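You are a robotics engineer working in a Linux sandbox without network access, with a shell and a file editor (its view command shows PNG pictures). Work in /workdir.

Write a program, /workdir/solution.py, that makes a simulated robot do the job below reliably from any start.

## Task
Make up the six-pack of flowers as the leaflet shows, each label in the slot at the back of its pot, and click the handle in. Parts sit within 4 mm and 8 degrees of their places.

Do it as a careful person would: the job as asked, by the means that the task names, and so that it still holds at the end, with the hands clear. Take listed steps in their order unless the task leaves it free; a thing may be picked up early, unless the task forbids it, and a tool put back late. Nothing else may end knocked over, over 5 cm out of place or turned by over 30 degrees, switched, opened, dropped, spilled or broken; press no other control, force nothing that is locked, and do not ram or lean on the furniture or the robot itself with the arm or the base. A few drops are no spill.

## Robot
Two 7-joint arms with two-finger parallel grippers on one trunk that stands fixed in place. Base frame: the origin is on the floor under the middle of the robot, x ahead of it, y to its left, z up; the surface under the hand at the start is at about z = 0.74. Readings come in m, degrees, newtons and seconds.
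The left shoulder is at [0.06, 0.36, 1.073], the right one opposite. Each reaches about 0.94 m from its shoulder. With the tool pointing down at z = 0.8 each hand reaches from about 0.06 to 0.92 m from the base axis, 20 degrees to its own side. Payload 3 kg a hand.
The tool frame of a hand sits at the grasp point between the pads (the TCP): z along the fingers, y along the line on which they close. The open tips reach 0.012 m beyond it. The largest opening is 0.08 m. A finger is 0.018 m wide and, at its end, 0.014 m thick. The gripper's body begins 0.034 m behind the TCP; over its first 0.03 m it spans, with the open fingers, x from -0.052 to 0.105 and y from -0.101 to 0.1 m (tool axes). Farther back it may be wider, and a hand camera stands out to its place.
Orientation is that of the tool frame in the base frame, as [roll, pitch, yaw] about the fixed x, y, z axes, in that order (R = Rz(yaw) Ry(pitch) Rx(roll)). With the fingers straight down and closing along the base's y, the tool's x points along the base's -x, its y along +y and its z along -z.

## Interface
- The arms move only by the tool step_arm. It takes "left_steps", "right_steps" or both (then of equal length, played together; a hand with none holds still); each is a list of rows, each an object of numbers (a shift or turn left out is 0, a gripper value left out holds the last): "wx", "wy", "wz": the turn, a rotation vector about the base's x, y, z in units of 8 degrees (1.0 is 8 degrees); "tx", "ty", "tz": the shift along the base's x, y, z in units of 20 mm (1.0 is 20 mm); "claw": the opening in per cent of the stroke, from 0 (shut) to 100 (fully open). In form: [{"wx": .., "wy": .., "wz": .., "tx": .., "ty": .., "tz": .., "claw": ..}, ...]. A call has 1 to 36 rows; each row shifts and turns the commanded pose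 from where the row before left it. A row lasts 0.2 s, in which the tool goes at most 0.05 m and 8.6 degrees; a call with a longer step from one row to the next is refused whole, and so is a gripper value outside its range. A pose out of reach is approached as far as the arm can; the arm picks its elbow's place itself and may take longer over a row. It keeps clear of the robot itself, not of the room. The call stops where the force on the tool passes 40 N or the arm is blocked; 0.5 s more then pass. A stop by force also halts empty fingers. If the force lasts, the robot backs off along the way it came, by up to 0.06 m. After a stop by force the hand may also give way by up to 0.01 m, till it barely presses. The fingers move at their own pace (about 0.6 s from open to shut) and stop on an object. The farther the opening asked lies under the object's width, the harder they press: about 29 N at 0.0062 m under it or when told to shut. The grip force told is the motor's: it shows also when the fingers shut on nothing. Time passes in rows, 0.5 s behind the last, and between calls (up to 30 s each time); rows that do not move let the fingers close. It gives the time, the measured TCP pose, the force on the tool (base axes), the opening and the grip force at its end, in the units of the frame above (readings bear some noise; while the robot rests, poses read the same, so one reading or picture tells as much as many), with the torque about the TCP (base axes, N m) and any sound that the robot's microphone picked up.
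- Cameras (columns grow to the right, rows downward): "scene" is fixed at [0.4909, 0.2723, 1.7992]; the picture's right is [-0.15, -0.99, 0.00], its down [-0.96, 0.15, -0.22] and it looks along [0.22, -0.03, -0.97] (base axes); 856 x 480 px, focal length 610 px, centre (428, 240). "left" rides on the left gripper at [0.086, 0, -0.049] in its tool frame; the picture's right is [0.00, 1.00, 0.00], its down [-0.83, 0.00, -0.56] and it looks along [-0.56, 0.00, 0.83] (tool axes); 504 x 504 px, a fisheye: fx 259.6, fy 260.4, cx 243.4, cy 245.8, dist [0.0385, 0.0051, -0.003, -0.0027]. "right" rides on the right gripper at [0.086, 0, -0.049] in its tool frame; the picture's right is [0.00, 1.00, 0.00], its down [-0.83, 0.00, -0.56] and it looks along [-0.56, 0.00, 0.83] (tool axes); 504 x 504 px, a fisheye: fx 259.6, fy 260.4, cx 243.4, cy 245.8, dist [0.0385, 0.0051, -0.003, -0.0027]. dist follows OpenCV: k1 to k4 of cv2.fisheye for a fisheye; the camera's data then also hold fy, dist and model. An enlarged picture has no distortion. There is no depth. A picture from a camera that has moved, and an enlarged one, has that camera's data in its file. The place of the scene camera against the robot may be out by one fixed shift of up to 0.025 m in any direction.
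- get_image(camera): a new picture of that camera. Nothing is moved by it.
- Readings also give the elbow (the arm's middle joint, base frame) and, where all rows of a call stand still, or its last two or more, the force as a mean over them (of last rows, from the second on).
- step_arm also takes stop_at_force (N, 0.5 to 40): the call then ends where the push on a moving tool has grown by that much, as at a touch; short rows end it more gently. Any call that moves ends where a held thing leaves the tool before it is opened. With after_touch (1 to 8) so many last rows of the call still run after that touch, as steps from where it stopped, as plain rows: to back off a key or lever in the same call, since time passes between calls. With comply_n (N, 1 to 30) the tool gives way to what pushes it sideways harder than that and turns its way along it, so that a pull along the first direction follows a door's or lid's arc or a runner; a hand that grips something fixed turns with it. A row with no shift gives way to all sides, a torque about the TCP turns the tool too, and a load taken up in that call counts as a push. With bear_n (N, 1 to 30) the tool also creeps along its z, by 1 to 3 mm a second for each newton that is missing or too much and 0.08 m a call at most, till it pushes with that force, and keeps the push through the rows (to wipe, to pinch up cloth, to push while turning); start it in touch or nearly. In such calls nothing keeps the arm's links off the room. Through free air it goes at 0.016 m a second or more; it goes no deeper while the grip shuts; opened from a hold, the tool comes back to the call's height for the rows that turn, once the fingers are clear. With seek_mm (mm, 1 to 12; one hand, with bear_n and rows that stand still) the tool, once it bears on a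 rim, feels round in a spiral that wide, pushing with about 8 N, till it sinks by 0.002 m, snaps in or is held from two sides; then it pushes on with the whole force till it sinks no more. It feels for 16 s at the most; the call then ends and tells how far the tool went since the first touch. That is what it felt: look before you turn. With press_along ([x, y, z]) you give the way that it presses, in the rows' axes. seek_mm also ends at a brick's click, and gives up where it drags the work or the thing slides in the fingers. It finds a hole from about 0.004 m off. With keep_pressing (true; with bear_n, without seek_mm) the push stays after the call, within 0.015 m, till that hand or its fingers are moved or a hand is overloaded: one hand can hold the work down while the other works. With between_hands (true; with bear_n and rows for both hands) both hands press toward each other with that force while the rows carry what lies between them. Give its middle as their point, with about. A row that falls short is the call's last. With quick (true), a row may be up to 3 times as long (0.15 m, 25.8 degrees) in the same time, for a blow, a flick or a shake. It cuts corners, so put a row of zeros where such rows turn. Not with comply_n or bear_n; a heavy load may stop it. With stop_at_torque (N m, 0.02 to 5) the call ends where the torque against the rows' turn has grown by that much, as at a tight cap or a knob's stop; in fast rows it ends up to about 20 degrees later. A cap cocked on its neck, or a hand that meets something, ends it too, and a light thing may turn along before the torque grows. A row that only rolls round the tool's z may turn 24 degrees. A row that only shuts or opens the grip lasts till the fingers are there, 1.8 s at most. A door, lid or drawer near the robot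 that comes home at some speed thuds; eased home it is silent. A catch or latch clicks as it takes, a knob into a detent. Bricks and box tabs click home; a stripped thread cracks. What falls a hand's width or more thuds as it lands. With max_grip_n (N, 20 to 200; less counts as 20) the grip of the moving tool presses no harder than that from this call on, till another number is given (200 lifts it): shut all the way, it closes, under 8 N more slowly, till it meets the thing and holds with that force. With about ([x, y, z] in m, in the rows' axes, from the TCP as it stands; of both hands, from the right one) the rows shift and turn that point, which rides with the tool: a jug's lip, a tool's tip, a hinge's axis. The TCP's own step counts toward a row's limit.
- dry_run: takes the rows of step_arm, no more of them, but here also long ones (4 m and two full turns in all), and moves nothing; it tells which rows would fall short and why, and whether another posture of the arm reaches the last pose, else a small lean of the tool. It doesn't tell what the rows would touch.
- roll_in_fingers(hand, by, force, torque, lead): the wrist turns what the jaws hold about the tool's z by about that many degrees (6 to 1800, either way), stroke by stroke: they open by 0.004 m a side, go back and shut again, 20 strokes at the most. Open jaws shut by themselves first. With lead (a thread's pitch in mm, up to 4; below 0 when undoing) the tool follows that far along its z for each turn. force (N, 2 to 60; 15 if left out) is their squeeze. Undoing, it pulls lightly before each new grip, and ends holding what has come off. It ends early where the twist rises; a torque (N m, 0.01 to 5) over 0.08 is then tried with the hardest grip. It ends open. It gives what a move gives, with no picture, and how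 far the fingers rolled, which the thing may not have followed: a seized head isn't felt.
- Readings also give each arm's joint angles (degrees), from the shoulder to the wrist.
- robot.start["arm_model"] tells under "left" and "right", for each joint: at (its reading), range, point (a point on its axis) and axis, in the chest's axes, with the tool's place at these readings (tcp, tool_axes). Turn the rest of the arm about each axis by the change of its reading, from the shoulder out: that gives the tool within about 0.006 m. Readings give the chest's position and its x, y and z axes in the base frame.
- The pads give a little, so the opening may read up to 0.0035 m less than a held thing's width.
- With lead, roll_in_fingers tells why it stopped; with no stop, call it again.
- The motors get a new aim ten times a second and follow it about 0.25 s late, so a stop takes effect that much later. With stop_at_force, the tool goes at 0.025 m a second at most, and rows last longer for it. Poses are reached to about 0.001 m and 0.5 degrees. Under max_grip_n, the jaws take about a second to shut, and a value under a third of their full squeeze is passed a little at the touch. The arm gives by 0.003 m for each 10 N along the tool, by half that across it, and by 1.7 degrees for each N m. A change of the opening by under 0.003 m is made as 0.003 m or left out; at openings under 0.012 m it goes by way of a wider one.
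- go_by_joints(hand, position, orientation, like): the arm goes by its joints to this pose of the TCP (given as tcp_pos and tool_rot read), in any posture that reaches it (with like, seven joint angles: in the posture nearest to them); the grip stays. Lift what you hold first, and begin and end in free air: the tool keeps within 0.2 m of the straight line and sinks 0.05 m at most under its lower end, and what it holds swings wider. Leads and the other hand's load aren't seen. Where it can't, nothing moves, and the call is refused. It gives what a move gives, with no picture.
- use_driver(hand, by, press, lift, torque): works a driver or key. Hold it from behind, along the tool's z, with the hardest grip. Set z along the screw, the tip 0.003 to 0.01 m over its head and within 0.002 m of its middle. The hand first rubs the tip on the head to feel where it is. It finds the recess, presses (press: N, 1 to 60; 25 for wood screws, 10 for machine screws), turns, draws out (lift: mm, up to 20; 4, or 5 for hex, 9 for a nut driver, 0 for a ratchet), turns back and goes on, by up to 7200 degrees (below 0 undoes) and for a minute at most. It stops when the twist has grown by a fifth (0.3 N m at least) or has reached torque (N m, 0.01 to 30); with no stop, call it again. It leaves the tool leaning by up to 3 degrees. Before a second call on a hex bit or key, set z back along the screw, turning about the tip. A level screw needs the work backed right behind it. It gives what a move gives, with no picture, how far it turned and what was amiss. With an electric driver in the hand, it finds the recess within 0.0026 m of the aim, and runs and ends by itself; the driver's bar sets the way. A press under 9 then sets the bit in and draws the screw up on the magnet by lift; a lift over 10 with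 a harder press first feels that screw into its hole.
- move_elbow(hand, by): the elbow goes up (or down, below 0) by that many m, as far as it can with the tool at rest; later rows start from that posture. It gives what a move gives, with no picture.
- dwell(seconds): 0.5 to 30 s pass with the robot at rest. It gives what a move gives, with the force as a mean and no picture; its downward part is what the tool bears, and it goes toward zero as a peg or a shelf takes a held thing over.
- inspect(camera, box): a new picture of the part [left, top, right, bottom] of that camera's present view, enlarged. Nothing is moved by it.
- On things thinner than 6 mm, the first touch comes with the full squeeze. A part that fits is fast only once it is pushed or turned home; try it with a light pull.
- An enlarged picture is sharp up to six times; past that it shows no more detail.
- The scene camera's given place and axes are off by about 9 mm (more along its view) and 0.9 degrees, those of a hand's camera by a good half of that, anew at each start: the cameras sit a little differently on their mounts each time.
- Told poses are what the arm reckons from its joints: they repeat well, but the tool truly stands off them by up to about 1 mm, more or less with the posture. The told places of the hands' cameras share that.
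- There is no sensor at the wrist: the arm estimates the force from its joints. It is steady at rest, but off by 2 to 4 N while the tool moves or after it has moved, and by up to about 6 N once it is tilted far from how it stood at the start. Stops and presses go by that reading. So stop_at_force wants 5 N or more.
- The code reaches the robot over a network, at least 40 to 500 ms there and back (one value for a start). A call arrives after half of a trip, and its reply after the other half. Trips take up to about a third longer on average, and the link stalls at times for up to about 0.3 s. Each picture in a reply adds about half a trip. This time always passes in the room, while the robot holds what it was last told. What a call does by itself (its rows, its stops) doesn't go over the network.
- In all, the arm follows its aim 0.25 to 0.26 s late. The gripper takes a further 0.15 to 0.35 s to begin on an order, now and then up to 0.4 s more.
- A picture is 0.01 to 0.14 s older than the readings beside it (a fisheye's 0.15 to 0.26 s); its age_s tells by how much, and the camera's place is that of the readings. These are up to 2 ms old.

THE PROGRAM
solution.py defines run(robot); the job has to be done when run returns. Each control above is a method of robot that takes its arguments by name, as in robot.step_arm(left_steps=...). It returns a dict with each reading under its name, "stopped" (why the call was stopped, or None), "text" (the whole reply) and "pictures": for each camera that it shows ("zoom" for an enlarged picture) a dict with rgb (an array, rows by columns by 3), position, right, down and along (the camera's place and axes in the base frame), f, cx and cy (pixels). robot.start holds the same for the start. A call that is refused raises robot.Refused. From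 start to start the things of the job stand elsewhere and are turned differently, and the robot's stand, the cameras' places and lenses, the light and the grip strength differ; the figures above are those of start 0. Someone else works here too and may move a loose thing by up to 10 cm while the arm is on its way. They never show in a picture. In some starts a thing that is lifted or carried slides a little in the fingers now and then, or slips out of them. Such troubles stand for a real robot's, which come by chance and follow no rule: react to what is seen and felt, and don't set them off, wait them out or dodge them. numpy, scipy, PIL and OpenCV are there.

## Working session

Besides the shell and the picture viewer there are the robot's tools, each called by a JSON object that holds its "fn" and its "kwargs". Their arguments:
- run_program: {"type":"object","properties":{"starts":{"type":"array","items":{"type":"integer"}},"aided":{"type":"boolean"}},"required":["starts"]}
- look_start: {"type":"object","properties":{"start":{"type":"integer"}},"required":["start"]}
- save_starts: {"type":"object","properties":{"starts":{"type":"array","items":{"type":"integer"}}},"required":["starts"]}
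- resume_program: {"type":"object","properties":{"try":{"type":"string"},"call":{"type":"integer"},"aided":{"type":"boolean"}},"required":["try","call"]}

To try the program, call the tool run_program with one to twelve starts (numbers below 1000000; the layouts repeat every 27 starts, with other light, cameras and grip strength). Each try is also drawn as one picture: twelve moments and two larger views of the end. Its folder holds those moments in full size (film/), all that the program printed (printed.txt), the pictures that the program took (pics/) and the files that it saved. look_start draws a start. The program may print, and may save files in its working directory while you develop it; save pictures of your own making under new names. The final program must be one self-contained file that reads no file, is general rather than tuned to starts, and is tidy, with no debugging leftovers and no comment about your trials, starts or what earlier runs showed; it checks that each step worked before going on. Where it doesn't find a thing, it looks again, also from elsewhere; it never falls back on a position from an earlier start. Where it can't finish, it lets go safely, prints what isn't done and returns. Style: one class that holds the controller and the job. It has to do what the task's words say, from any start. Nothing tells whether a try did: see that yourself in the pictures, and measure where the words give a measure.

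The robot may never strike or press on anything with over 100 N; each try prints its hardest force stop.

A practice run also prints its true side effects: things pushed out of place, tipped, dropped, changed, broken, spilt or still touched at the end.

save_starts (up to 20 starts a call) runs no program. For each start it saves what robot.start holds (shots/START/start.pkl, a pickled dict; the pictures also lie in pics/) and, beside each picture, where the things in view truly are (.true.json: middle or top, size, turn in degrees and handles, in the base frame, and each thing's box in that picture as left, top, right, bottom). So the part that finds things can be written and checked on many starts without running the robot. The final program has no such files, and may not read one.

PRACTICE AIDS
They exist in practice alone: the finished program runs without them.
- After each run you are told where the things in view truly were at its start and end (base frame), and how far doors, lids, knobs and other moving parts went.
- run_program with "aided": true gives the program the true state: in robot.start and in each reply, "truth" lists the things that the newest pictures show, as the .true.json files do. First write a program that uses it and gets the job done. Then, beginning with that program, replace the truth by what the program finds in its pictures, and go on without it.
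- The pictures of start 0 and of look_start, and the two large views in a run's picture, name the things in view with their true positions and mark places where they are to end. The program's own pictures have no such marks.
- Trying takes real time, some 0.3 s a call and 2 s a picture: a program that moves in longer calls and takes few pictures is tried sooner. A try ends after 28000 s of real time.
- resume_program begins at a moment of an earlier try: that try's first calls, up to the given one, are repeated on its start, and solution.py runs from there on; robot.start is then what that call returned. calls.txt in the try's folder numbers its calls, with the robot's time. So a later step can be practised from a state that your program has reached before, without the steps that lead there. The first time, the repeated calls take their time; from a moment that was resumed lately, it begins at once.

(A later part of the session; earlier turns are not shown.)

```bash
cd /workdir && cat src/a_geom.py src/b_see.py src/c_parts.py
```

```text
"""Makes up the six-pack of flowers: deck, pots, labels and handle, in the leaflet's order."""
from contextlib import suppress

import cv2
import numpy as np
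from numpy.linalg import inv, norm
from scipy.optimize import least_squares
from scipy.spatial.distance import cdist
from scipy.spatial.transform import Rotation

MM = 0.001
TABLE = 0.74
SIDE = {"left": 1, "right": -1}
OTHER = {"left": "right", "right": "left"}
SHOULDER = {hand: np.array([0.06, 0.36 * side, 1.073]) for hand, side in SIDE.items()}
UP = np.array([0.0, 0.0, 1.0])
DOWN = np.diag([-1.0, 1.0, -1.0])


def turn(axes, degrees):
    return Rotation.from_euler(axes, degrees, degrees=True).as_matrix()


def frame(position=(0, 0, 0), rotation=np.eye(3)):
    pose = np.eye(4)
    pose[:3, :3], pose[:3, 3] = rotation, position
    return pose


def flat(x, y, z, yaw=0.0):
    return frame((x, y, z), turn("z", yaw))


def nudge(six):
    return frame(six[:3], Rotation.from_rotvec(six[3:]).as_matrix())


def shifted(pose, by):
    return frame(by) @ pose


def carry(pose, points):
    return np.asarray(points, float) @ pose[:3, :3].T + pose[:3, 3]


def heading(pose):
    return np.degrees(np.arctan2(pose[1, 0], pose[0, 0]))


def wrap(angle, period=360.0):
    return (angle + period / 2) % period - period / 2


def rotvec(rotation):
    return Rotation.from_matrix(rotation).as_rotvec(degrees=True)


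def gap(a, b):
    return norm(a[:3, 3] - b[:3, 3])


def hand_axes(spin=0.0, lean=0.0, toward=0.0):
    """Fingers down, spun about the vertical, then leant so that they point out toward a heading."""
    return turn("z", toward) @ turn("y", -lean) @ turn("z", spin - toward) @ DOWN


def ring(centre, radius, count=12):
    angles = np.linspace(0, 2 * np.pi, count, endpoint=False)
    return np.asarray(centre) + radius * np.c_[np.cos(angles), np.sin(angles), 0 * angles]


# An edge is a row: its place, the way along it, the way across it into the outline,
# and how the colour changes on that way (zeros: either way).
ANY, DARKER, LIGHTER = np.zeros(3), -np.ones(3) / 3, np.ones(3) / 3
GREENER, GREYER = np.array([-0.7, 0.7, 0.0]), np.array([-0.8, 0.0, 0.5])


def oblong(half_x, half_y, x=0.0, y=0.0):
    return [(x - half_x, y - half_y), (x + half_x, y - half_y), (x + half_x, y + half_y), (x - half_x, y + half_y)]


def outline(corners, z, tint, step=6.0, trim=0.1, closed=True):
    """Edges along a level outline, given anticlockwise in millimetres."""
    corners, rows = np.array(corners, float), []
    for a, b in list(zip(corners, np.roll(corners, -1, 0)))[:None if closed else -1]:
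        dx, dy = (b - a) / norm(b - a)
        for share in np.linspace(trim, 1 - trim, max(2, round(norm(b - a) / step))):
            rows.append([*(a + share * (b - a)) * MM, z * MM, dx, dy, 0, -dy, dx, 0, *tint])
    return np.array(rows)


def placed(pose, edges):
    return np.c_[carry(pose, edges[:, :3]), edges[:, 3:6] @ pose[:3, :3].T, edges[:, 6:9] @ pose[:3, :3].T, edges[:, 9:]]


def project(view, points):
    local = carry(inv(view["pose"]), points)
    return local[..., :2] / np.maximum(local[..., 2:], 1e-3) * view["f"] + view["centre"]


def sample(image, pixels):
    pixels = np.clip(pixels, -9, 9999).astype(np.float32)
    return cv2.remap(image, pixels[..., 0], pixels[..., 1], cv2.INTER_LINEAR, borderMode=cv2.BORDER_REPLICATE)


def inside(view, pixels):
    return ((pixels > 2) & (pixels < np.array(view["image"].shape[1::-1]) - 3)).all(-1)


def contrast(change, tint):
    """How far a change of colour is of the expected kind."""
    return np.where(tint.any(-1), (change * tint).sum(-1), norm(change, axis=-1) / 3 ** 0.5)


def trace(view, edges, reach):
    """For each edge the nearest clear step in the picture: its pixel, the way across it and its weight."""
    at = project(view, edges[:, :3])
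    along = project(view, edges[:, :3] + 1e-4 * edges[:, 3:6]) - at
    along /= norm(along, axis=1, keepdims=True) + 1e-12
    across = np.c_[-along[:, 1], along[:, 0]]
    across *= np.sign(((project(view, edges[:, :3] + 1e-4 * edges[:, 6:9]) - at) * across).sum(1, keepdims=True))
    steps = np.arange(-reach - 1, reach + 1.01, 0.5)
    line = at[:, None] + steps[None, :, None] * across[:, None]
    profile = sum(sample(view["image"], line + k * along[:, None]) for k in (-1.5, 0, 1.5)) / 3
    strength = contrast(profile[:, 2:] - profile[:, :-2], edges[:, None, 9:])
    before, middle, after, steps = strength[:, :-2], strength[:, 1:-1], strength[:, 2:], steps[2:-2]
    peaks = middle * (middle >= after) * (middle > before)
    pick = np.arange(len(edges)), np.argmax(peaks * np.exp(-0.5 * (steps / reach) ** 2), axis=1)
    bend = np.minimum(before[pick] - 2 * middle[pick] + after[pick], -1e-6)
    offset = steps[pick[1]] + 0.5 * np.clip(0.5 * (before[pick] - after[pick]) / bend, -1, 1)
    return at + offset[:, None] * across, across, np.clip((peaks[pick] - 1.5) / 4, 0, 1) * inside(view, at)


def fit(views, shape, pose, slack, reaches=(8, 5, 3, 2)):
    """Draws a shape onto its edges in the pictures; returns its pose and the share of its edges that were met.

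    The shape gives the edges that a view shows of it at a pose; slack is the freedom along and about its axes.
    """
    slack, change = np.asarray(slack, float), np.zeros(6)
    for reach in reaches:
        traced = []
        for view in views:
            edges = shape(view, pose @ nudge(change * slack))
            if len(edges):
                traced.append((view, edges[:, :3], *trace(view, placed(pose @ nudge(change * slack), edges), reach)))
        if not traced:
            return pose, 0.0
        weight = np.concatenate([item[4] for item in traced])

        def misses(change):
            moved = pose @ nudge(change * slack)
            return np.concatenate([((project(view, carry(moved, points)) - found) * across).sum(1)
                                   for view, points, found, across, _ in traced])

        miss = misses(change)
        slope = np.column_stack([(misses(change + 1e-3 * unit) - miss) / 1e-3 for unit in np.eye(6)])
        step = np.zeros(6)
        for width in (reach, reach / 2, reach / 4, reach / 4):
            trust = weight / (1 + ((miss + slope @ step) / width) ** 2) ** 2
            step = -np.linalg.solve(slope.T * trust @ slope + np.eye(6), slope.T * trust @ miss + change)
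        change = change + step
    return pose @ nudge(change * slack), float(np.mean((abs(misses(change)) < 1.0) * np.minimum(2 * weight, 1)))


def plan_view(view, centre, radius, cell):
    """The picture laid on the level plane through a centre: the grid's points and their colours."""
    steps = np.arange(-radius, radius, cell)
    grid = centre + np.stack([*np.meshgrid(steps, steps, indexing="ij"), np.zeros((len(steps),) * 2)], axis=-1)
    pixels = project(view, grid)
    blur = max(0.4 * norm(pixels[len(steps) // 2, len(steps) // 2] - pixels[len(steps) // 2, len(steps) // 2 + 1]), 0.1)
    return grid, sample(cv2.GaussianBlur(view["image"], (0, 0), blur), pixels), inside(view, pixels)


def scan(view, edges, centre, radius, yaws, cell=0.002, keep=3):
    """The likeliest poses of a level outline whose origin lies within a radius of a centre, at its height."""
    height = edges[0, 2]
    margin = int(norm(edges[:, :2], axis=1).max() / cell) + 2
    grid, colours, shown = plan_view(view, centre + height * UP, radius + margin * cell, cell)
    slope_x, slope_y = np.gradient(np.log(colours + 10), axis=(0, 1))
    size = len(grid) - 2 * margin
    kinds, kind_of = np.unique(edges[:, 6:].round(2) + 0.0, axis=0, return_inverse=True)
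    scores = np.zeros((len(yaws), size, size), np.float32)
    for score, yaw in zip(scores, yaws):
        offsets = np.round(edges[:, :3] @ turn("z", yaw).T / cell).astype(int) + margin
        for index, kind in enumerate(kinds):
            x, y, _ = turn("z", yaw) @ kind[:3]
            response = contrast(x * slope_x + y * slope_y, kind[3:]) - 1.5 * contrast(y * slope_x - x * slope_y, ANY)
            response = cv2.dilate((np.clip(response / 0.06, 0, 1) * shown).astype(np.float32), np.ones((3, 3)))
            for i, j, _ in offsets[kind_of.ravel() == index]:
                score += response[i:i + size, j:j + size]
    scores = np.array([cv2.GaussianBlur(score, (0, 0), 1.0) for score in scores])
    poses, near = [], round(0.012 / cell)
    for _ in range(keep):
        k, i, j = np.unravel_index(scores.argmax(), scores.shape)
        poses.append(flat(*grid[i + margin, j + margin] - height * UP, yaws[k]))
        scores[:, max(i - near, 0):i + near, max(j - near, 0):j + near] = 0
    return poses


def silhouette(view, pose, corners, tint, step=0.004):
    """Edges along the outline that a convex body shows in a view."""
    hull = corners[cv2.convexHull(project(view, carry(pose, corners)).astype(np.float32), returnPoints=False)[:, 0]]
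    rows = []
    for a, b in zip(hull, np.roll(hull, -1, 0)):
        count = int(norm(b - a) / step)
        for share in (np.arange(count) + 0.5) / max(count, 1):
            point = a + share * (b - a)
            rows.append([*point, *(b - a) / norm(b - a), *(corners.mean(0) - point) * 20, *tint])
    return np.reshape(rows, (-1, 12))


def table_white(image):
    """The table's colour in a picture that shows mostly table."""
    colours = image[::4, ::4].reshape(-1, 3)
    low, high = np.percentile(colours.sum(1), (45, 90))
    colours = colours[(colours.sum(1) >= low) & (colours.sum(1) <= high)]
    warmth = colours[:, 0] / colours[:, 2]
    return np.median(colours[abs(warmth / np.median(warmth) - 1) < 0.1], axis=0)


def tints(view, points):
    """The colours at some points, with the table taken for white."""
    return sample(view["image"], project(view, points)[None])[0] / view["white"]


def both_ends(edges):
    return np.vstack([edges, placed(flat(0, 0, 0, 180), edges)])


def rounded_square(half, z):
    side = np.array([[half, -0.77 * half, z], [half, 0.77 * half, z], [0.93 * half, 0.93 * half, z]]) * MM
    return np.vstack([side @ turn("z", angle).T for angle in (0, 90, 180, 270)])


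def rounded(box, radius):
    """Points on the corners of a box whose edges are rounded."""
    ways = np.array([(x, y, z) for x in range(3) for y in range(3) for z in range(3)][1:], float)
    ways = np.unique((ways / norm(ways, axis=1, keepdims=True)).round(6), axis=0)
    signs = np.array([(x, y, z) for x in (-1, 1) for y in (-1, 1) for z in (-1, 1)])[:, None]
    return (box.mean(0) + signs * ((box[1] - box[0]) / 2 + radius * (ways - 1))).reshape(-1, 3)


def boxes(*spans):
    """Boxes as low and high corners, from their spans along x, y and z in millimetres."""
    return np.sort(np.array(spans, float), axis=2).transpose(0, 2, 1) * MM


# The parts' own axes: origin under the middle, x to the back, y to the left.
LUGS = both_ends(np.vstack([outline(oblong(9.4, 4.4, 0, 117), 36, DARKER, 3, 0.2),
                            outline([(16, 111), (16, 127), (-16, 127), (-16, 111)], 36, ANY, 6, 0.2, False)]))
CARRIER = np.vstack([outline(oblong(70, 106), 36, DARKER), outline(oblong(75, 111), 36, ANY, 9), LUGS])
ROWS = (("purple", "yellow", "red"), ("pink", "orange", "white"))
HOLES = {colour: (x, y) for row, x in zip(ROWS, (36, -36)) for colour, y in zip(row, (-72, 0, 72))}
DECK_HOLES = np.vstack([outline(oblong(23.2, 23.2, *hole), 4, ANY, 8, 0.2) for hole in HOLES.values()])
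DECK = np.vstack([outline(oblong(69, 105), 4, ANY, 12), DECK_HOLES])
DECK_CORNERS = np.c_[oblong(0.069, 0.105), np.zeros(4)]
POT_LIP = np.vstack([rounded_square(26, 56), rounded_square(26, 51.7)])
POT_CUP = np.vstack([rounded_square(24.2, 52), rounded_square(19.2, 0)])
POT_RIM = outline(oblong(26, 26), 56, DARKER, 6, 0.18)
SLOT = flat(16.2 * MM, 0, 51 * MM)
SLOT_EDGES = np.vstack([outline(oblong(3.4, 8.5), 0, LIGHTER, 1.5, 0.15), outline(oblong(1.3, 6.1), 0, DARKER, 1.5, 0.2)])
POT_MOUTH = np.vstack([outline(oblong(24, 24), 56, DARKER, 4, 0.15), placed(SLOT, SLOT_EDGES[::2])])
BLOOM = np.array([-4, 0, 99]) * MM
FALLEN = frame((-0.03, 0, 0.0188), turn("y", 82.2))  # a pot on its side with its plant along x, from the spot under it
BLOCK = np.array([(x, y, z) for x, y in oblong(40, 85) for z in (0, 24)]) * MM
BLOCK_TOP = outline(oblong(40, 85), 24, DARKER, 8)
BLOCK_SLOTS = [flat(x * MM, y * MM, 5 * MM) for x in (-24, 24) for y in (55, 0, -55)]
STAKE, HEAD = (np.array([(x, side * y, z) for x in (-0.8, 0.8) for side in (1, -1) for y, z in profile]) * MM
               for profile in (((2.5, 0), (5.6, 7), (5.6, 40)), ((5.6, 40), (12, 44), (12, 68), (10, 70))))
HEAD_FACE = np.array([(0, y, z) for y in (-7, -3.5, 0, 3.5, 7) for z in (48, 52, 56, 60, 64)]) * MM
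HANDLE_TOP = outline(oblong(9, 121), 149, GREENER, 6)
HANDLE_ENDS = np.array([(0, 117, 0), (0, -117, 0)]) * MM
HUES = {"red": 2, "orange": 20, "yellow": 46, "purple": 264, "pink": 334}
DECK_SEAT, POT_SEAT, HANDLE_SEAT, SOCKET_TOP, SLOT_DEPTH = 0.029, 0.005, 0.005, 0.036, 0.022
GRIP_WIDTHS = {"deck": 0.0245, "pot": 0.052, "label": 0.001, "handle": 0.0175}

# How free a pose is in a fit: of a thing that stands on the table, one that is propped up, and one in the hand.
LEVEL = (0.005, 0.005, 1e-4, 1e-4, 1e-4, 0.15)
STEADY = (0.002, 0.002, 1e-4, 1e-4, 1e-4, 0.004)
PROPPED = (0.005, 0.005, 0.002, 0.01, 0.01, 0.1)
FREE = (0.005, 0.005, 0.005, 0.1, 0.1, 0.1)
SLOT_SLACK = (0.003, 0.003, 0.0003, 0.001, 0.001, 0.05)
HELD_LABEL = (0.001, 0.0005, 0.0001, 0.001, 0.003, 0.003)
SET_LABEL = (0.0005, 0.001, 0.003, 0.05, 0.02, 0.02)
HELD_HANDLE = (0.003, 0.001, 0.002, 0.02, 0.02, 0.01)
IN_PADS = (0.002, 0.0005, 0.002, 0.003, 0.02, 0.005)
YAWS, QUARTERS = np.arange(-60, 61, 3), (0, 90, -90, 180)
SCANS = {"carrier": (CARRIER, 0, LEVEL), "deck": (DECK, 0.016, PROPPED),
         "block": (BLOCK_TOP, 0, LEVEL), "handle": (HANDLE_TOP, HANDLE_SEAT, LEVEL)}
# The share of its edges that a part must show where it is expected; searching, it must show more.
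LEAST_SHARE = {"carrier": 0.35, "deck": 0.4, "block": 0.45, "handle": 0.4, "pot": 0.35, "slot": 0.6, "label": 0.4}
SURE_SHARE = {"carrier": 0.65, "deck": 0.55, "block": 0.5, "handle": 0.45, "pot": 0.35}

# Rough bodies, for keeping clear of things and for telling what hides what.
BODIES = {
    "pot": boxes([(-26, 26), (-26, 26), (0, 56)], [(-22, 14), (-18, 18), (56, 103)]),
    "carrier": boxes([(-75, 75), (-111, 111), (0, 36)], [(-16, 16), (-127, 127), (0, 36)]),
    "deck": boxes(*[[x, (-105, 105), (0, 4)] for x in ((-69, -59), (-13, 13), (59, 69))],
                  *[[(-69, 69), y, (0, 4)] for y in ((-105, -95), (-49, -23), (23, 49), (95, 105))]),
    "block": boxes([(-40, 40), (-85, 85), (0, 24)], [(-25, -20), (-67, 67), (24, 75)], [(23, 28), (-67, 67), (24, 75)]),
    "handle": boxes([(-9, 9), (-121, 121), (138, 149)], [(-9, 9), (113, 121), (0, 138)], [(-9, 9), (-121, -113), (0, 138)]),
    "label": boxes([(-0.2, 0.2), (-4.5, 4.5), (1.5, 42)], [(-0.2, 0.2), (-11, 11), (42, 69)]),
    "stand": boxes([(-25, 25), (-140, 140), (-5, 18)]),
}
HANDLE_PARTS = [rounded(box, 2.2 * MM) for box in BODIES["handle"]]


def hand_body(opening):
    half = opening / MM / 2
    fingers = [[(-9.5, 9.5), (side * half, side * (half + thick)), z]
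               for side in (1, -1) for thick, z in ((14.5, (-6.5, 12)), (20, (-15, -6.5)), (26, (-34, -15)))]
    palm = [[(-thick, thick), (-102, 102), z] for thick, z in ((19.5, (-45, -34)), (24, (-70, -45)), (30, (-100, -70)))]
    return boxes(*palm, [(-52, 0), (-16, 16), (-85, -49)], [(20, 105), (-22, 22), (-85, -47)],
                 [(-45, 45), (-45, 45), (-220, -95)], *fingers)


CAMERA_BOX = 4


def skin(body):
    """Points over the tops and halfway down the sides of a body's boxes."""
    points = []
    for low, high in body:
        xs, ys = (np.linspace(a, b, int((b - a) / 0.013) + 2) for a, b in zip(low[:2], high[:2]))
        points += [(x, y, z) for x in xs for y in ys for z in (high[2], (low[2] + high[2]) / 2)
                   if z == high[2] or x in xs[[0, -1]] or y in ys[[0, -1]]]
    return np.array(points)


SKINS = {kind: skin(body) for kind, body in BODIES.items()}
SKINS["pot"] = np.vstack([skin(BODIES["pot"][:1])] + [ring((BLOOM[0], 0, z * MM), radius * MM)
                                                       for radius, z in ((14, 72), (14, 86), (8, 93), (8, 102))])


def kind_of(name):
    return "pot" if name in HOLES else name.split()[-1]


def fallen(pose):
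    return pose[2, 2] < 0.7


def headroom(pose, body):
    """How far a body's lowest corner is above the table."""
    return (body * pose[2, :3]).min(1).sum(1).min() + pose[2, 3] - TABLE


def clearances(pose, body, points):
    """How far each point is from a body, up to 2 cm."""
    local, room = carry(inv(pose), points), np.full(len(points), 0.02)
    close = np.flatnonzero(((local > body.min((0, 1)) - 0.02) & (local < body.max((0, 1)) + 0.02)).all(1))
    beyond = np.maximum(np.maximum(body[:, :1] - local[close], local[close] - body[:, 1:]), 0)
    room[close] = np.minimum(np.sqrt((beyond ** 2).sum(-1).min(0)), 0.02)
    return room


def tightness(room):
    """The cost of passing a thing with so little room, counted in moves."""
    return np.where(room > 0.0003, 5 * np.exp(-room / 0.0025), np.inf)


def near_edge(spot):
    """The cost of setting a pot down near the table's front edge, counted in moves."""
    return 8 * max(0.69 - spot[0, 3], 0)


def lean_and_spin(hand, pose):
    """A tool's orientation as a lean (rotation vector) after a spin, counted about the middle of the wrist's range."""
    axis = np.cross(-UP, pose[:3, 2])
    lean = axis / max(norm(axis), 1e-9) * np.arccos(np.clip(-pose[2, 2], -1, 1))
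    spin = heading(Rotation.from_rotvec(-lean).as_matrix() @ pose[:3, :3] @ DOWN)
    return lean, wrap(spin + 70 * SIDE[hand]) - 70 * SIDE[hand]


def wrist_of(hand, pose):
    """Where the wrist is from the shoulder, for a pose of the tool."""
    axis = pose[:3, 2]
    arm = pose[:3, 3] - 0.2074 * axis - SHOULDER[hand]
    across = arm - arm @ axis * axis
    return arm - 0.088 * across / norm(across)


def forearm_pitch(wrist):
    """The angle from the vertical of the line from the elbow down to the wrist."""
    return np.arccos(-wrist[2] / norm(wrist)) - np.arccos(min(1.273 * norm(wrist) + 0.0606 / norm(wrist), 1))


def wrist_balls(hand, pose):
    """The middles of two balls that hold the wrist and the forearm's fork, which bulges toward the other arm."""
    axis, wrist = pose[:3, 2], wrist_of(hand, pose)
    flange, pitch = pose[:3, 3] - 0.2074 * axis, forearm_pitch(wrist) - 0.21
    outward = (flange - SHOULDER[hand] - wrist) / 0.088
    forearm = np.r_[np.sin(pitch) * wrist[:2] / norm(wrist[:2]), -np.cos(pitch)]
    across = forearm - forearm @ axis * axis + (max(-forearm @ outward, 0) + 0.2) * outward
    across /= norm(across)
    return flange - 0.088 * across + np.outer((0, 0.075 * SIDE[hand]), np.cross(axis, across))


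def brushing(distance):
    """The cost of a thing so far from the middle of a wrist ball, counted in moves."""
    return np.minimum(4 * np.exp((0.058 - distance) / 0.008), 12)


def stretch(hand, pose):
    """The share of its length that the arm needs for a pose of its tool; over 1 where it can't take the pose."""
    wrist = wrist_of(hand, pose)
    share = norm(wrist) / 0.7185
    if not 0.35 < share < 1:
        return 2.0
    twist = lean_and_spin(hand, pose)[1] - np.degrees(np.arctan2(wrist[1], wrist[0])) + 57 * SIDE[hand]
    bend = np.arctan2(pose[:2, 2] @ wrist[:2] / norm(wrist[:2]), -pose[2, 2]) - forearm_pitch(wrist)
    return share if abs(twist) < 156 and np.degrees(bend) < 16 else 2.0


def cramped(hand, pose):
    """Whether a pose needs the upper arm nearly upright, where the shoulder may swing right round."""
    wrist = wrist_of(hand, pose)
    return np.hypot(norm(wrist[:2]) - 0.15, wrist[2] - 0.29) < 0.393


def pot_grips():
    """Tool poses in a pot's axes, with their costs; the first quarter come from the front.

    The hand leans away from the plant, so that the palm passes it, and has its camera on top.
    """
    grips = []
    for side in QUARTERS:
        for lean, cost in ((20, 0.4), (25, 0.1), (30, 0), (35, 0.02), (40, 0.06), (45, 0.12), (50, 0.25), (55, 0.5)):
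            palm_edge = 19.5 * np.cos(np.radians(lean)) - 34 * np.sin(np.radians(lean))
            least = max(palm_edge + 11 + 4 * np.cos(np.radians(side)), 7)
            for further, height in ((0, 55), (0, 59), (6, 55), (6, 59), (19, 55)):
                ahead = min(least + further, 26 if further > 6 else 23)
                pose = flat(0, 0, 0, side) @ frame((-ahead * MM, 0, height * MM), hand_axes(180, lean))
                grips.append((pose, cost + 0.15 * (height > 55) + 0.2 * (side != 0) + 0.04 * (ahead - least)))
    return grips


POT_GRIPS = pot_grips()
FRONT_GRIPS = POT_GRIPS[:len(POT_GRIPS) // 4]
RIGHTING_GRIPS = [(frame((-ahead * MM, 0, 0.053), hand_axes(spin, lean)), abs(lean - 45) / 30 + 0.03 * ahead)
                  for spin in (0, 180) for lean in range(40, 75, 5) for ahead in (12, 18, 24)]
# The leans let the hand's camera see past the deck's end, and past the handle's bar to both legs' ends.
DECK_GRIP = frame((0, 0.003, 0.006), hand_axes(-90, 18, 90))
HANDLE_GRIP = frame((0, 0, 0.1435), hand_axes(-90, 25))
LABEL_GRIPS = [frame((0, 0, (73 + 0.07 * lean) * MM), hand_axes(-90, lean, -90)) for lean in range(0, 40, 5)]


def above(grasp, height):
    """Where a leaning hand comes from: above the grasp and a little behind it."""
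    return shifted(grasp, height * (UP - 0.3 * grasp[:3, 2] * (1, 1, 0)))


def hidden(view, points, bodies):
    """Which points lie behind any of some bodies (each a pose and its boxes), as a view has them."""
    behind = np.zeros(len(points), bool)
    for pose, body in bodies:
        eye = carry(inv(pose), view["pose"][:3, 3])
        grown = body + np.array([-1.5, 1.5])[:, None] * MM
        crossings = (grown[:, :, None] - eye) / (carry(inv(pose), points) - eye + 1e-12)
        enter, leave = crossings.min(1).max(-1), crossings.max(1).min(-1)
        behind |= ((enter < leave) & (enter > 0) & (enter < 0.97)).any(0)
    return behind


def colour_of(tint):
    """The flower colour that a tint is, or None."""
    hue, saturation, value = cv2.cvtColor(np.float32([[tint]]), cv2.COLOR_RGB2HSV)[0, 0]
    if saturation < 0.22:
        return "white" if value > 0.4 else None
    colour = min(HUES, key=lambda name: abs(wrap(hue - HUES[name])))
    return colour if abs(wrap(hue - HUES[colour])) < 22 and value > (0.12 if colour == "purple" else 0.25) else None


def pot_edges(view, pose):
    eye = carry(inv(pose), view["pose"][:3, 3])
    into_mouth = view["f"] / norm(eye) > 1500 and eye[2] > 0.1 and not fallen(pose)
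    rows = [POT_MOUTH] if into_mouth else []
    for part, other in ((POT_LIP, POT_CUP), (POT_CUP, POT_LIP)):
        edges = silhouette(view, pose, part, GREYER if into_mouth else DARKER, 0.003)
        hull = cv2.convexHull(project(view, carry(pose, other)).astype(np.float32))
        pixels = project(view, carry(pose, edges[:, :3])).tolist()
        rows.append(edges[[k for k, pixel in enumerate(pixels) if cv2.pointPolygonTest(hull, pixel, False) < 0]])
    return np.vstack(rows)


def block_edges(view, pose):
    edges = silhouette(view, pose, BLOCK, DARKER, 0.006)
    return edges[~hidden(view, carry(pose, edges[:, :3]), [(pose, BODIES["block"][1:])])]


def handle_edges(view, pose):
    rows = []
    for k, part in enumerate(HANDLE_PARTS):
        edges = silhouette(view, pose, part, GREENER, 0.002)
        edges = edges[(edges[:, 2] < 0.025) | (np.arange(len(edges)) % 3 == 0)]
        rows.append(edges[~hidden(view, carry(pose, edges[:, :3]), [(pose, np.delete(BODIES["handle"], k, 0))])])
    edges = np.vstack(rows)
    edges = edges[(edges[:, 2] > 0.146) | (abs(edges[:, 1]) < 0.11) | (edges[:, 2] < 0.134)]
    return edges[norm(carry(inv(view["pose"]) @ pose, edges[:, :3]), axis=1) > 0.08]


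def label_edges(view, pose):
    stake, head = (silhouette(view, pose, part, ANY, 0.0015) for part in (STAKE, HEAD))
    edges = np.vstack([stake[stake[:, 2] < 0.0395], head[head[:, 2] > 0.0405]])
    return edges[carry(pose, edges[:, :3])[:, 2] > TABLE + POT_SEAT + SLOT[2, 3]]


EDGES = {"pot": pot_edges, "block": block_edges, "handle": handle_edges, "label": label_edges,
         "carrier": lambda view, pose: CARRIER, "deck": lambda view, pose: DECK, "slot": lambda view, pose: SLOT_EDGES}


def commonest_colour(view, points):
    """The flower colour that most of some points have, or None."""
    colours = [colour_of(tint) for tint in tints(view, points)]
    colour = max(HOLES, key=colours.count)
    return colour if colours.count(colour) > len(colours) / 2 else None


def flower_on(view, pot):
    """The colour of the flower, if a black pot with one stands at a pose."""
    red, green, blue = np.median(tints(view, carry(pot, POT_RIM[:, :3] * (0.93, 0.93, 1))), axis=0)
    if max(red, green, blue) > 0.55 or red - blue > 0.08:
        return None
    petals = np.vstack([ring(BLOOM, 0.005), ring(BLOOM, 0.008)])
    colours = [commonest_colour(view, carry(pot @ flat(0, 0, 0, quarter), petals)) for quarter in QUARTERS]
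    # Seen from the side, the table behind a flower would pass for white petals.
    from_above = view["pose"][2, 3] - pot[2, 3] > 0.85 * gap(view["pose"], pot)
    return next((colour for colour in colours if colour in HUES), "white" if "white" in colours and from_above else None)


def coloured_like(view, name, pose):
    """Whether the top of a part at a pose has that part's colour."""
    if name not in ("block", "handle"):
        return True
    points = carry(pose, SCANS[name][0][:, :3] * ((0.8, 0.9, 1) if name == "block" else (0.4, 0.9, 1)))
    red, green, blue = tints(view, points)[inside(view, project(view, points))].T
    fitting = (red > 1.2 * green) & (green > blue) if name == "block" else green > 1.3 * red
    return fitting.sum() >= 0.6 * len(fitting)


def bare(view, spot):
    """Whether a view shows the table's own colour all round a spot."""
    points = np.vstack([ring(spot, 0.02), ring(spot, 0.04)])
    red, _, blue = tints(view, points).T + 1e-3
    return np.mean(inside(view, project(view, points)) & (abs(np.log(blue / red) + 0.05) < 0.1) & (red > 0.45)) > 0.85


def between(hand, start, goal, pace):
    """The poses on the straight way to a goal, a row apart."""
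    a, b = (np.r_[pose[:3, 3], *lean_and_spin(hand, pose)] for pose in (start, goal))
    angle = np.degrees(norm(b[3:6] - a[3:6])) + abs(b[6] - a[6])
    return [frame(at[:3], Rotation.from_rotvec(at[3:6]).as_matrix() @ turn("z", at[6]) @ DOWN)
            for at in np.linspace(a, b, 1 + int(np.ceil(max(gap(start, goal) / pace, angle / 7.5, 1))))[1:]]


def reachable(hand, pose):
    """A pose in free air, drawn toward the shoulder or away from it as far as the arm needs."""
    way = (pose[:3, 3] - SHOULDER[hand]) * (1, 1, 0)
    drawn = (shifted(pose, sign * share * way) for share in np.arange(0, 0.8, 0.005) for sign in (-1, 1))
    return next((other for other in drawn if stretch(hand, other) < 0.995 and not cramped(hand, other)), pose)


def raised(pose, height):
    return shifted(pose, max(height - pose[2, 3], 0) * UP)


def near(place, pose, distance, degrees):
    return pose is not None and gap(place, pose) < distance and norm(rotvec(place[:3, :3].T @ pose[:3, :3])) < degrees
```

```bash
cd /workdir && cat src/d_arm.py src/e_plan.py
```

```text
class SixPack:
    """The controller of both arms and the job.

    A step that can't be finished raises RuntimeError; a move in which a hand loses its load raises InterruptedError.
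    """

    def __init__(self, robot):
        self.robot = robot
        self.now = dict(robot.start)
        self.lens = {hand: robot.start["pictures"][hand] for hand in SIDE}
        self.mount = {hand: inv(self.tool(hand)) @ self.camera_pose(self.lens[hand]) for hand in SIDE}
        self.fix = {hand: np.eye(4) for hand in SIDE}  # a camera's true place against its told one
        self.white = {}                                # the table's colour in each camera
        self.at = {}                                   # where things are
        self.held = {}                                 # what a hand holds, and its pose in the tool's axes
        self.taken_from = {}                           # where a hand took what it holds
        self.ground = []                               # spots of the table where a pot may be set aside
        self.slots = {}                                # each label's place in the block
        self.done = []
        self.working = None

    # Moving

    def tool(self, hand):
        return frame(self.now[hand + "_tcp_pos"], turn("xyz", self.now[hand + "_tool_rot"]))

    def width(self, hand):
        return self.now[hand + "_grip_width"]

    def play(self, hand, rows, **options):
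        self.now.update(self.robot.step_arm(**{hand + "_steps": rows}, **options))
        return not self.now["stopped"]

    def move(self, hand, *goals, pace=0.035, opening=None, **options):
        """Goes through poses on straight lines; tells whether the last was reached."""
        path = [self.tool(hand)]
        for goal in goals:
            path += between(hand, path[-1], goal, pace)
        steps = [np.r_[(b[:3, 3] - a[:3, 3]) / 0.02, rotvec(b[:3, :3] @ a[:3, :3].T) / 8] for a, b in zip(path, path[1:])]
        rows = [dict(zip(("tx", "ty", "tz", "wx", "wy", "wz"), step.tolist())) for step in steps] + [{}]
        if opening is not None:
            rows[0]["claw"] = opening / 0.0008
        played = all(self.play(hand, rows[k:k + 36], **options) for k in range(0, len(rows), 36))
        if hand in self.held and (not self.holds(hand, self.held[hand][0]) or "left the tool" in str(self.now["stopped"])):
            raise InterruptedError(hand)
        return played and near(goals[-1], self.tool(hand), 0.006, 3)

    def rise(self, hand, height, **options):
        return self.move(hand, shifted(self.tool(hand), height * UP), **options)

    def travel(self, hand, goal, height=0.92, **options):
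        """Clears the other hand away, then crosses over to a pose."""
        if hand != self.working:
            self.park(OTHER[hand])
        self.working = hand
        return self.cross(hand, goal, height, **options)

    def cross(self, hand, goal, least_height, **options):
        """Rises till the hand and its load clear the things, crosses over and comes down to a pose."""
        self.mend_posture(hand)
        start, points, bodies = self.tool(hand), self.obstacles(), [(np.eye(4), hand_body(0.08))]
        if hand in self.held:
            bodies.append((self.held[hand][1], BODIES[kind_of(self.held[hand][0])]))
        for height in np.arange(least_height, 1.07, 0.02):
            corners = start, raised(start, height), raised(goal, height), goal
            up, over, down = ([reachable(hand, pose) for pose in between(hand, a, b, 0.03)] for a, b in zip(corners, corners[1:]))
            if all((clearances(pose @ offset, body, points) > 0.015).all() for pose in up[-1:] + over for offset, body in bodies):
                break
        arrived = self.move(hand, *up, *over, *down[:-1], goal, pace=0.045, **options)
        return arrived or (not self.now["stopped"] and self.move(hand, goal, stop_at_force=10))

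    def mend_posture(self, hand):
        """Keeps the upper arm leaning forward and the elbow up, so that the shoulder never comes to its end."""
        angles = self.now[hand + "_joint angles"]
        if angles[1] < 5:
            pose = reachable(hand, raised(self.tool(hand), 1.02))
            self.rise(hand, pose[2, 3] - self.tool(hand)[2, 3])
            orientation = Rotation.from_matrix(pose[:3, :3]).as_euler("xyz", degrees=True)
            with suppress(self.robot.Refused):
                self.now.update(self.robot.go_by_joints(hand=hand, position=pose[:3, 3].tolist(), orientation=orientation.tolist(),
                                                        like=[10, 15, 0, 110, 0, 60, angles[6]]))
        elif abs(angles[2]) > 40:
            self.now.update(self.robot.move_elbow(hand=hand, by=0.2))

    def park(self, hand):
        axes = self.tool(hand)[:3, :3] if hand in self.held else hand_axes(-140 * SIDE[hand], 10)
        home = reachable(hand, frame((0.64, 0.04 + 0.56 * SIDE[hand], 1.06 if hand in self.held else 0.98), axes))
        if gap(home, self.tool(hand)) > 0.02:
            self.cross(hand, home, 0.95)

    def claw(self, hand, opening, **options):
        self.play(hand, [{"claw": opening / 0.0008}], **options)
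        return self.width(hand)

    def holds(self, hand, name):
        return abs(self.width(hand) - GRIP_WIDTHS[kind_of(name)]) < 0.004

    def grasp(self, hand, name, pose, force):
        """Comes down on a part and shuts the fingers; backs off again if the part isn't between them."""
        start, opening = self.tool(hand), self.width(hand)
        if self.move(hand, pose, stop_at_force=7):
            self.claw(hand, 0, max_grip_n=force)
            if self.holds(hand, name):
                # The pads centre the part and square it to themselves.
                off = inv(self.tool(hand)) @ pose
                squared = frame(off[:3, 3] * (1, 0, 1), turn("y", rotvec(off[:3, :3])[1]))
                self.taken_from[hand] = self.at.pop(name)
                self.held[hand] = name, squared @ inv(pose) @ self.taken_from[hand]
                return True
            self.claw(hand, opening)
        self.move(hand, start, pace=0.015)
        return False

    def load(self, hand):
        """Where the thing in a hand is."""
        return self.tool(hand) @ self.held[hand][1]

    def tool_for(self, hand, place):
        """The tool's pose that puts the thing in a hand at a place."""
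        return place @ inv(self.held[hand][1])

    def release(self, hand, opening):
        self.claw(hand, opening)
        self.at[self.held[hand][0]] = self.load(hand)
        del self.held[hand]
    # Planning the pots' moves

    def obstacles(self, *but):
        skins = [carry(pose, SKINS[kind_of(name)]) for name, pose in self.at.items() if name not in but]
        return np.vstack([np.zeros((0, 3))] + skins)

    def seat(self, colour):
        return self.at["carrier"] @ flat(HOLES[colour][0] * MM, HOLES[colour][1] * MM, POT_SEAT)

    def grip_costs(self, place, grips, fixed, pots=()):
        """What each grip of each hand on a pot at a place costs: among the fixed things, and by each pot that may stand near."""
        base, crowding = np.full((2, len(grips)), np.inf), np.zeros((len(pots), 2, len(grips)), np.float32)
        distances, blooms = np.array([gap(place, pot) for pot in pots]), np.reshape([carry(pot, BLOOM) for pot in pots], (-1, 3))
        close, hand_boxes = np.flatnonzero(distances < 0.22), hand_body(0.056)
        points = np.reshape([carry(pots[k], SKINS["pot"]) for k in close], (-1, 3))
        for g, (grip, cost) in enumerate(grips):
            grasp = place @ grip
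            shares = [stretch(hand, grasp) for hand in SIDE]
            if min(shares) > 0.997:
                continue
            cost += tightness(min(clearances(grasp, hand_boxes, fixed).min(), headroom(grasp, hand_boxes) - 0.003))
            if np.isfinite(cost) and len(close):
                crowding[close, :, g] = tightness(clearances(grasp, hand_boxes, points).reshape(len(close), -1).min(1))[:, None]
            for h, hand in enumerate(SIDE):
                if np.isfinite(cost) and shares[h] <= 0.997:
                    balls = wrist_balls(hand, grasp)
                    nearest = min(cdist(balls, fixed).min(), balls[:, 2].min() - TABLE)
                    base[h, g] = cost + 40 * max(shares[h] - 0.985, 0) + brushing(nearest)
                    crowding[:, h, g] += brushing(cdist(balls, blooms).min(0) - 0.008)
        crowding[distances < 0.055] = np.inf
        return base, crowding

    def free_spots(self):
        points = self.obstacles(*HOLES)[:, :2]
        return [flat(x, y, TABLE, 0.5 * np.degrees(np.arctan2(min(y - 0.36, 0), x)))
                for x, y in self.ground if norm(points - (x, y), axis=1).min() > 0.045]

    def plan_pots(self):
        """The cheapest found order of moves (pot, hand, place or None for its hole) that fills the rows in turn.

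        Pots that stand in the way are set aside, and the right hand passes on those that the left can't reach.
        """
        loose = [colour for colour in HOLES if colour not in self.done]
        spots = self.free_spots()
        spots += [spot @ flat(0, 0, 0, 90 * quarters) for spot in spots[::3]
                  for quarters in {round(heading(self.at[colour]) / 90) for colour in loose} - {0}]
        places = [self.seat(colour) for colour in HOLES] + [self.at[colour] for colour in loose] + spots
        fixed, first_spot = self.obstacles(*HOLES), len(HOLES) + len(loose)
        base, crowding = map(np.array, zip(*[self.grip_costs(place, POT_GRIPS, fixed, places) for place in places]))
        spans = np.array([[gap(a, b) for a in places] for b in places])
        crowding[first_spot:][spans[first_spot:] < 0.08] = np.inf
        crowding[:len(HOLES), :len(HOLES)] = 0
        base[:len(HOLES), 1], base[:len(HOLES), :, len(FRONT_GRIPS):] = np.inf, np.inf
        base[first_spot:] += np.array([near_edge(spot) for spot in places[first_spot:]])[:, None, None]
        known = {}

        def move_costs(k, state):
            """The costs of taking pot k to each place by each hand, and on from each place to its hole."""
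            if (k, state) not in known:
                costs = base + crowding[:, state[:k] + state[k + 1:]].sum(1)
                there = 1 + spans[state[k], :, None] + (costs + costs[state[k]]).min(2)
                there[[p for p in range(first_spot) if p != k]] = np.inf
                known[k, state] = there, 1 + spans[k] + (costs + costs[k]).min((1, 2))
            return known[k, state]

        chance, best = np.random.default_rng(0), (40.0, None)
        for attempt in range(4000):
            if attempt >= 800 and best[1]:
                break
            state = tuple(len(HOLES) + loose.index(colour) if colour in loose else k for k, colour in enumerate(HOLES))
            total, moves, whim = 0.0, [], chance.choice([0.3, 1.0, 3.0])
            while (left := [k for k in range(len(HOLES)) if state[k] != k]) and total + len(left) < best[0]:
                options = []
                for k in left:
                    there, onward = move_costs(k, state)
                    there = there.min(1)
                    if k // 3 == left[0] // 3:
                        through = (there + onward)[first_spot:]
                        options += [(there[k], k, k), (through.min(), k, first_spot + through.argmin())]
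                    close = np.exp(-spans[[state[other] for other in left if other != k]] / 0.1).sum(0)
                    aside = (there + close + 2 * chance.random(len(there)))[first_spot:]
                    options.append((aside.min() + (4 if state[k] >= first_spot else 1), k, first_spot + aside.argmin()))
                _, k, place = min(options, key=lambda option: option[0] + chance.exponential(whim))
                costs = move_costs(k, state)[0][place]
                moves.append((list(HOLES)[k], list(SIDE)[costs.argmin()], None if place == k else places[place]))
                total, state = total + costs.min(), state[:k] + (place,) + state[k + 1:]
            if not left and total < best[0]:
                best = total, moves
        return best[1]

    def plan_righting(self, colour):
        """The cheapest move that stands a fallen pot up on a free spot, as a plan, or None."""
        fixed, others = self.obstacles(colour), [self.at[name] for name in HOLES if name != colour]
        spots = [spot for spot in self.free_spots() if min(gap(spot, other) for other in others) > 0.085]
        costs = self.grip_costs(self.at[colour], RIGHTING_GRIPS, fixed)[0] + [
            self.grip_costs(spot, RIGHTING_GRIPS, fixed)[0] + near_edge(spot) + 3 * gap(spot, self.at["carrier"]) for spot in spots]
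        spot, hand, _ = np.unravel_index(costs.argmin(), costs.shape)
        return [(colour, list(SIDE)[hand], spots[spot])] if np.isfinite(costs.min()) else None

    def choose_grip(self, colour, hand, place):
        """The cheapest grip that takes a pot from where it is to a place (None for its hole), or None."""
        grips = RIGHTING_GRIPS if fallen(self.at[colour]) else FRONT_GRIPS if place is None else POT_GRIPS
        fixed, costs = self.obstacles(*HOLES), 0
        for end in (self.at[colour], self.seat(colour) if place is None else place):
            pots = [self.at[name] for name in HOLES if name != colour and (place is not None or name not in self.done)]
            base, crowding = self.grip_costs(end, grips, fixed, pots)
            costs = costs + (base + crowding.sum(0))[list(SIDE).index(hand)]
        return grips[costs.argmin()][0] if np.isfinite(costs.min()) else None
```

```bash
cd /workdir && cat src/f_look.py
```

```text
    # Looking

    @staticmethod
    def camera_pose(picture):
        axes = np.column_stack([picture["right"], picture["down"], picture["along"]])
        return frame(picture["position"], Rotation.from_matrix(axes).as_matrix())

    def look(self, hand, points, detail=2.5):
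        """An enlarged picture of some points by a hand's camera, of at most so many pixels a millimetre."""
        lens = self.lens[hand]
        local = carry(inv(self.tool(hand) @ self.mount[hand] @ self.fix[hand]), points)
        rays = local[:, :2] / np.maximum(local[:, 2:], 0.6 * norm(local, axis=1, keepdims=True))
        matrix = np.array([[lens["f"], 0, lens["cx"]], [0, lens["fy"], lens["cy"]], [0, 0, 1]])
        pixels = cv2.fisheye.distortPoints(rays[None], matrix, np.array(lens["dist"], float))[0]
        size = np.array(lens["rgb"].shape[1::-1])
        box = np.r_[np.clip(pixels.min(0) - 3, 0, size - 20), np.clip(pixels.max(0) + 3, 20, size)]
        picture = self.robot.inspect(camera=hand, box=box.tolist())["pictures"]["zoom"]
        scale = min(1.0, detail / MM * norm(local.mean(0)) / picture["f"])
        image = cv2.resize(picture["rgb"].astype(np.float32), None, fx=scale, fy=scale, interpolation=cv2.INTER_AREA)
        image = cv2.GaussianBlur(image, (0, 0), 0.8)
        poses = {**self.at, **{name: self.load(side) for side, (name, _) in self.held.items()}}
        bodies = {name: (pose, BODIES[kind_of(name)]) for name, pose in poses.items()}
        bodies[hand] = self.tool(hand), np.delete(hand_body(self.width(hand)), CAMERA_BOX, 0)
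        bodies[OTHER[hand]] = self.tool(OTHER[hand]), hand_body(self.width(OTHER[hand]))
        if hand not in self.white:
            self.white[hand] = table_white(image)
        told = self.camera_pose(picture)
        return {"hand": hand, "told": told, "pose": told @ self.fix[hand], "f": scale * picture["f"], "image": image,
                "centre": scale * np.array([picture["cx"], picture["cy"]]) - 0.5, "white": self.white[hand], "bodies": bodies}

    def stance(self, hand, target, distance, axes):
        """The pose of a tool with given axes whose camera points at a target from a distance."""
        camera = frame(rotation=axes) @ self.mount[hand]
        return reachable(hand, frame(target - distance * camera[:3, 2] - camera[:3, 3], axes))

    def view_from(self, hand, target, radius, distance, spin=180, lean=30, detail=2.5):
        self.travel(hand, self.stance(hand, target, distance, hand_axes(spin, lean)), 0.97)
        return self.look(hand, ring(target, radius), detail)

    def edges_of(self, name):
        """For fit: the edges of a part that a view shows."""
        own = {"carrier": ["deck"] * ("deck" in self.done), "deck": ["carrier", "empty deck"], "handle": ["handle stand"],
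               "slot": [name.split()[0]], "label": [name.split()[0]]}.get(kind_of(name), []) + [name]

        def shape(view, pose):
            edges = EDGES[kind_of(name)](view, pose)
            if name == "carrier" and "deck" in self.done:
                edges = np.vstack([edges, placed(flat(0, 0, DECK_SEAT), DECK_HOLES)])
            points = carry(pose, edges[:, :3])
            others = [body for other, body in view["bodies"].items() if other not in own]
            edges = edges[inside(view, project(view, points)) & ~hidden(view, points, others)]
            return edges if len(edges) >= 10 else edges[:0]
        return shape

    def match(self, views, name, guesses, slack, pivot=np.eye(4), least=LEAST_SHARE):
        """The best fit of a part to some views from some first guesses, or None; slack is about a pivot on the part."""
        edges = self.edges_of(name)

        def shape(view, pose):
            return placed(inv(pivot), edges(view, pose @ inv(pivot)))

        fits = [fit(views, shape, guess @ pivot, slack) for guess in guesses]
        if name not in dict(self.held.values()):
            fits = [(pose, share * coloured_like(views[0], name, pose @ inv(pivot))) for pose, share in fits]
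        pose, share = max(fits, key=lambda found: found[1])
        if share < least[kind_of(name)]:
            return None
        return fit(views, shape, pose, slack, (3, 2))[0] @ inv(pivot)

    def sight(self, view, name, radius):
        """A part that stands within a radius of where it is taken to be, or None; notes its pose."""
        edges, slack = (POT_RIM, LEVEL) if name in HOLES else SCANS[name][::2]
        known = self.at[name]
        if fallen(known):
            guesses = [known] + [shifted(known, by) for by in ring((0, 0, 0), radius / 2, 8)]
            return self.note(name, self.match([view], name, guesses, LEVEL, inv(FALLEN)))
        guesses = scan(view, edges, known[:3, 3], radius, heading(known) + np.arange(-9, 10, 3), 0.001, 1)
        return self.note(name, self.match([view], name, [known] + guesses, slack))

    def note(self, name, pose):
        """Notes where a part was seen, and with it what it carries."""
        if pose is not None:
            if name == "carrier":
                pose = flat(*pose[:2, 3], TABLE, heading(pose))
                self.at.update({part: pose @ inv(self.at[name]) @ self.at[part] for part in self.done})
            if name in HOLES and "deck" in self.done and gap(pose, self.seat(name)) < 0.012:
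                pose = flat(*pose[:2, 3], TABLE + POT_SEAT, heading(pose))
            if name == "handle":
                self.at["handle stand"] = pose
            self.at[name] = pose
        return pose

    def find_carrier(self, view, centre, radius):
        """The carrier in a picture of a camera whose own place isn't yet known well."""
        guesses = [guess for lift in (-0.01, 0, 0.01)
                   for guess in scan(view, CARRIER, np.r_[centre[:2], TABLE + lift], radius, YAWS, keep=2)]
        return self.match([view], "carrier", guesses, (0.01, 0.01, 0.01, 0.04, 0.04, 0.05), least=SURE_SHARE)

    def find_fallen(self, view, colour, centre, radius):
        """A pot that lies on its side within a radius of a centre, or None: the widest black patch that nothing explains."""
        grid, colours, shown = plan_view(view, np.r_[centre[:2], TABLE + 0.03], radius, 0.003)
        others = [body for name, body in view["bodies"].items() if name != colour]
        red, green, blue = (colours / view["white"]).transpose(2, 0, 1)
        black = shown & (green < 0.4) & (abs(red - blue) < 0.08) & ~hidden(view, grid.reshape(-1, 3), others).reshape(shown.shape)
        depth = cv2.distanceTransform(np.pad(black, 1).astype(np.uint8), cv2.DIST_L2, 5)[1:-1, 1:-1] * 0.003
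        if depth.max() < 0.012:
            return None
        x, y, _ = grid.reshape(-1, 3)[depth.argmax()]
        guesses = [flat(x, y, TABLE, yaw) @ FALLEN for yaw in range(0, 360, 15)]
        return self.match([view], colour, guesses, LEVEL, inv(FALLEN), {"pot": 0.6})

    def calibrate(self, hand, stances):
        """Works out how a hand's camera sits on its mount, from pictures of the carrier in several stances."""
        sightings = []
        for spin, lean in stances:
            centre = self.at["carrier"][:3, 3]
            view = self.view_from(hand, centre + SOCKET_TOP * UP, 0.16, 0.3, spin, lean)
            seen = self.find_carrier(view, centre, 0.04)
            if seen is None:
                return False
            sightings.append((view["told"], inv(seen) @ view["pose"]))
        known = self.at["carrier"]

        def misses(values):
            rows = [values[:6] / 0.007, values[6:] / ((1, 1, 1) if hand == "left" else (0.0005, 0.0005, 0.002))]
            for told, camera in sightings:
                error = inv(told @ nudge(values[:6])) @ carrier(values) @ camera
                rows += [error[:3, 3] / 0.0006, rotvec(error[:3, :3]) / 0.12]
            return np.concatenate(rows)

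        def carrier(values):
            return flat(*known[:2, 3] + values[6:8], TABLE, heading(known) + np.degrees(values[8]))

        result = least_squares(misses, np.zeros(9), x_scale=0.01)
        if abs(result.fun[9:]).max() > 6:
            return False
        self.fix[hand] = nudge(result.x[:6])
        if hand == "left":
            self.at["carrier"] = carrier(result.x)
        return True

    def find_pots(self, view, centre, radius):
        """The pots that stand within a radius of a centre, by their flowers' colours."""
        guesses = scan(view, POT_RIM, np.r_[centre[:2], TABLE], radius, np.arange(-45, 45, 6), keep=14)
        fits = [fit([view], self.edges_of("any pot"), guess, LEVEL) for guess in guesses]
        found, carrier = {}, carry(self.at["carrier"], SKINS["carrier"])
        for pose, share in sorted(fits, key=lambda found: found[1]):
            colour = flower_on(view, pose) if share > SURE_SHARE["pot"] else None
            if colour is None or gap(self.at.get(colour, pose), pose) > 0.3:
                continue
            if (clearances(pose, BODIES["pot"][:1] * 0.7, carrier) > 0).all() or min(gap(pose, self.seat(hole)) for hole in HOLES) < 0.008:
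                facing = heading(self.at.get(colour, np.eye(4)))
                found[colour] = pose @ flat(0, 0, 0, 90 * round((facing - heading(pose)) / 90))
        return found

    def note_parts(self, view, names, centre, radius):
        """Finds parts within a radius of a centre and notes where they are; returns the names of those not found."""
        view = {**view, "bodies": {name: body for name, body in view["bodies"].items() if name not in names}}
        found = self.find_pots(view, centre, radius) if set(names) & set(HOLES) else {}
        for name in set(names) & set(SCANS):
            edges, lift, slack = SCANS[name]
            guesses = scan(view, edges, np.r_[centre[:2], TABLE + lift], radius, YAWS, keep=5)
            found[name] = self.match([view], name, guesses, slack, least=SURE_SHARE)
        missing = [name for name in names if self.note(name, found.get(name)) is None]
        for colour in sorted(set(missing) & set(HOLES) & set(self.at), key=lambda name: norm(self.at[name][:2, 3] - centre[:2])):
            view["bodies"].update({name: (self.at[name], BODIES[kind_of(name)]) for name in names if name not in missing})
            if self.note(colour, self.find_fallen(view, colour, centre, radius)) is not None:
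                missing.remove(colour)
        return missing

    def search(self, names, centre):
        """Looks for parts round a centre, where they last were, then all over the table; returns the first view."""
        stances = [(None, 180, 30), (None, 160, 25), (None, -90, 0), (None, 180, 30)]
        stances += [(y, 180, 30) for y in sorted((-0.3, -0.1, 0.1, 0.3, 0.5), key=lambda y: abs(y - centre[1]))]
        views = []
        for y, spin, lean in stances:
            if y is not None:
                centre = 0.74, y
            elif views and names[0] in self.at:
                centre = self.at[names[0]][:2, 3]
            hand = "left" if centre[1] > 0.04 else "right"
            hand, distance = OTHER[hand] if hand in self.held else hand, 0.36 if views else 0.46
            views.append(self.view_from(hand, np.r_[centre[:2], TABLE], 0.65 * distance, distance, spin * SIDE[hand], lean))
            names = self.note_parts(views[-1], names, centre, 0.56 * distance)
            if not names:
                return views[0]
        raise RuntimeError("not found: " + ", ".join(names))

    def turn_of_pot(self, view, colour):
        """Turns a pot's noted pose by quarters till its slot is where the picture shows it; tells if it was seen."""
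        for quarter in QUARTERS:
            pot = self.at[colour] @ flat(0, 0, 0, quarter)
            if near(pot @ SLOT, self.match([view], colour + " slot", [pot @ SLOT], SLOT_SLACK), 0.003, 6):
                self.at[colour] = pot
                return True
        return False
```

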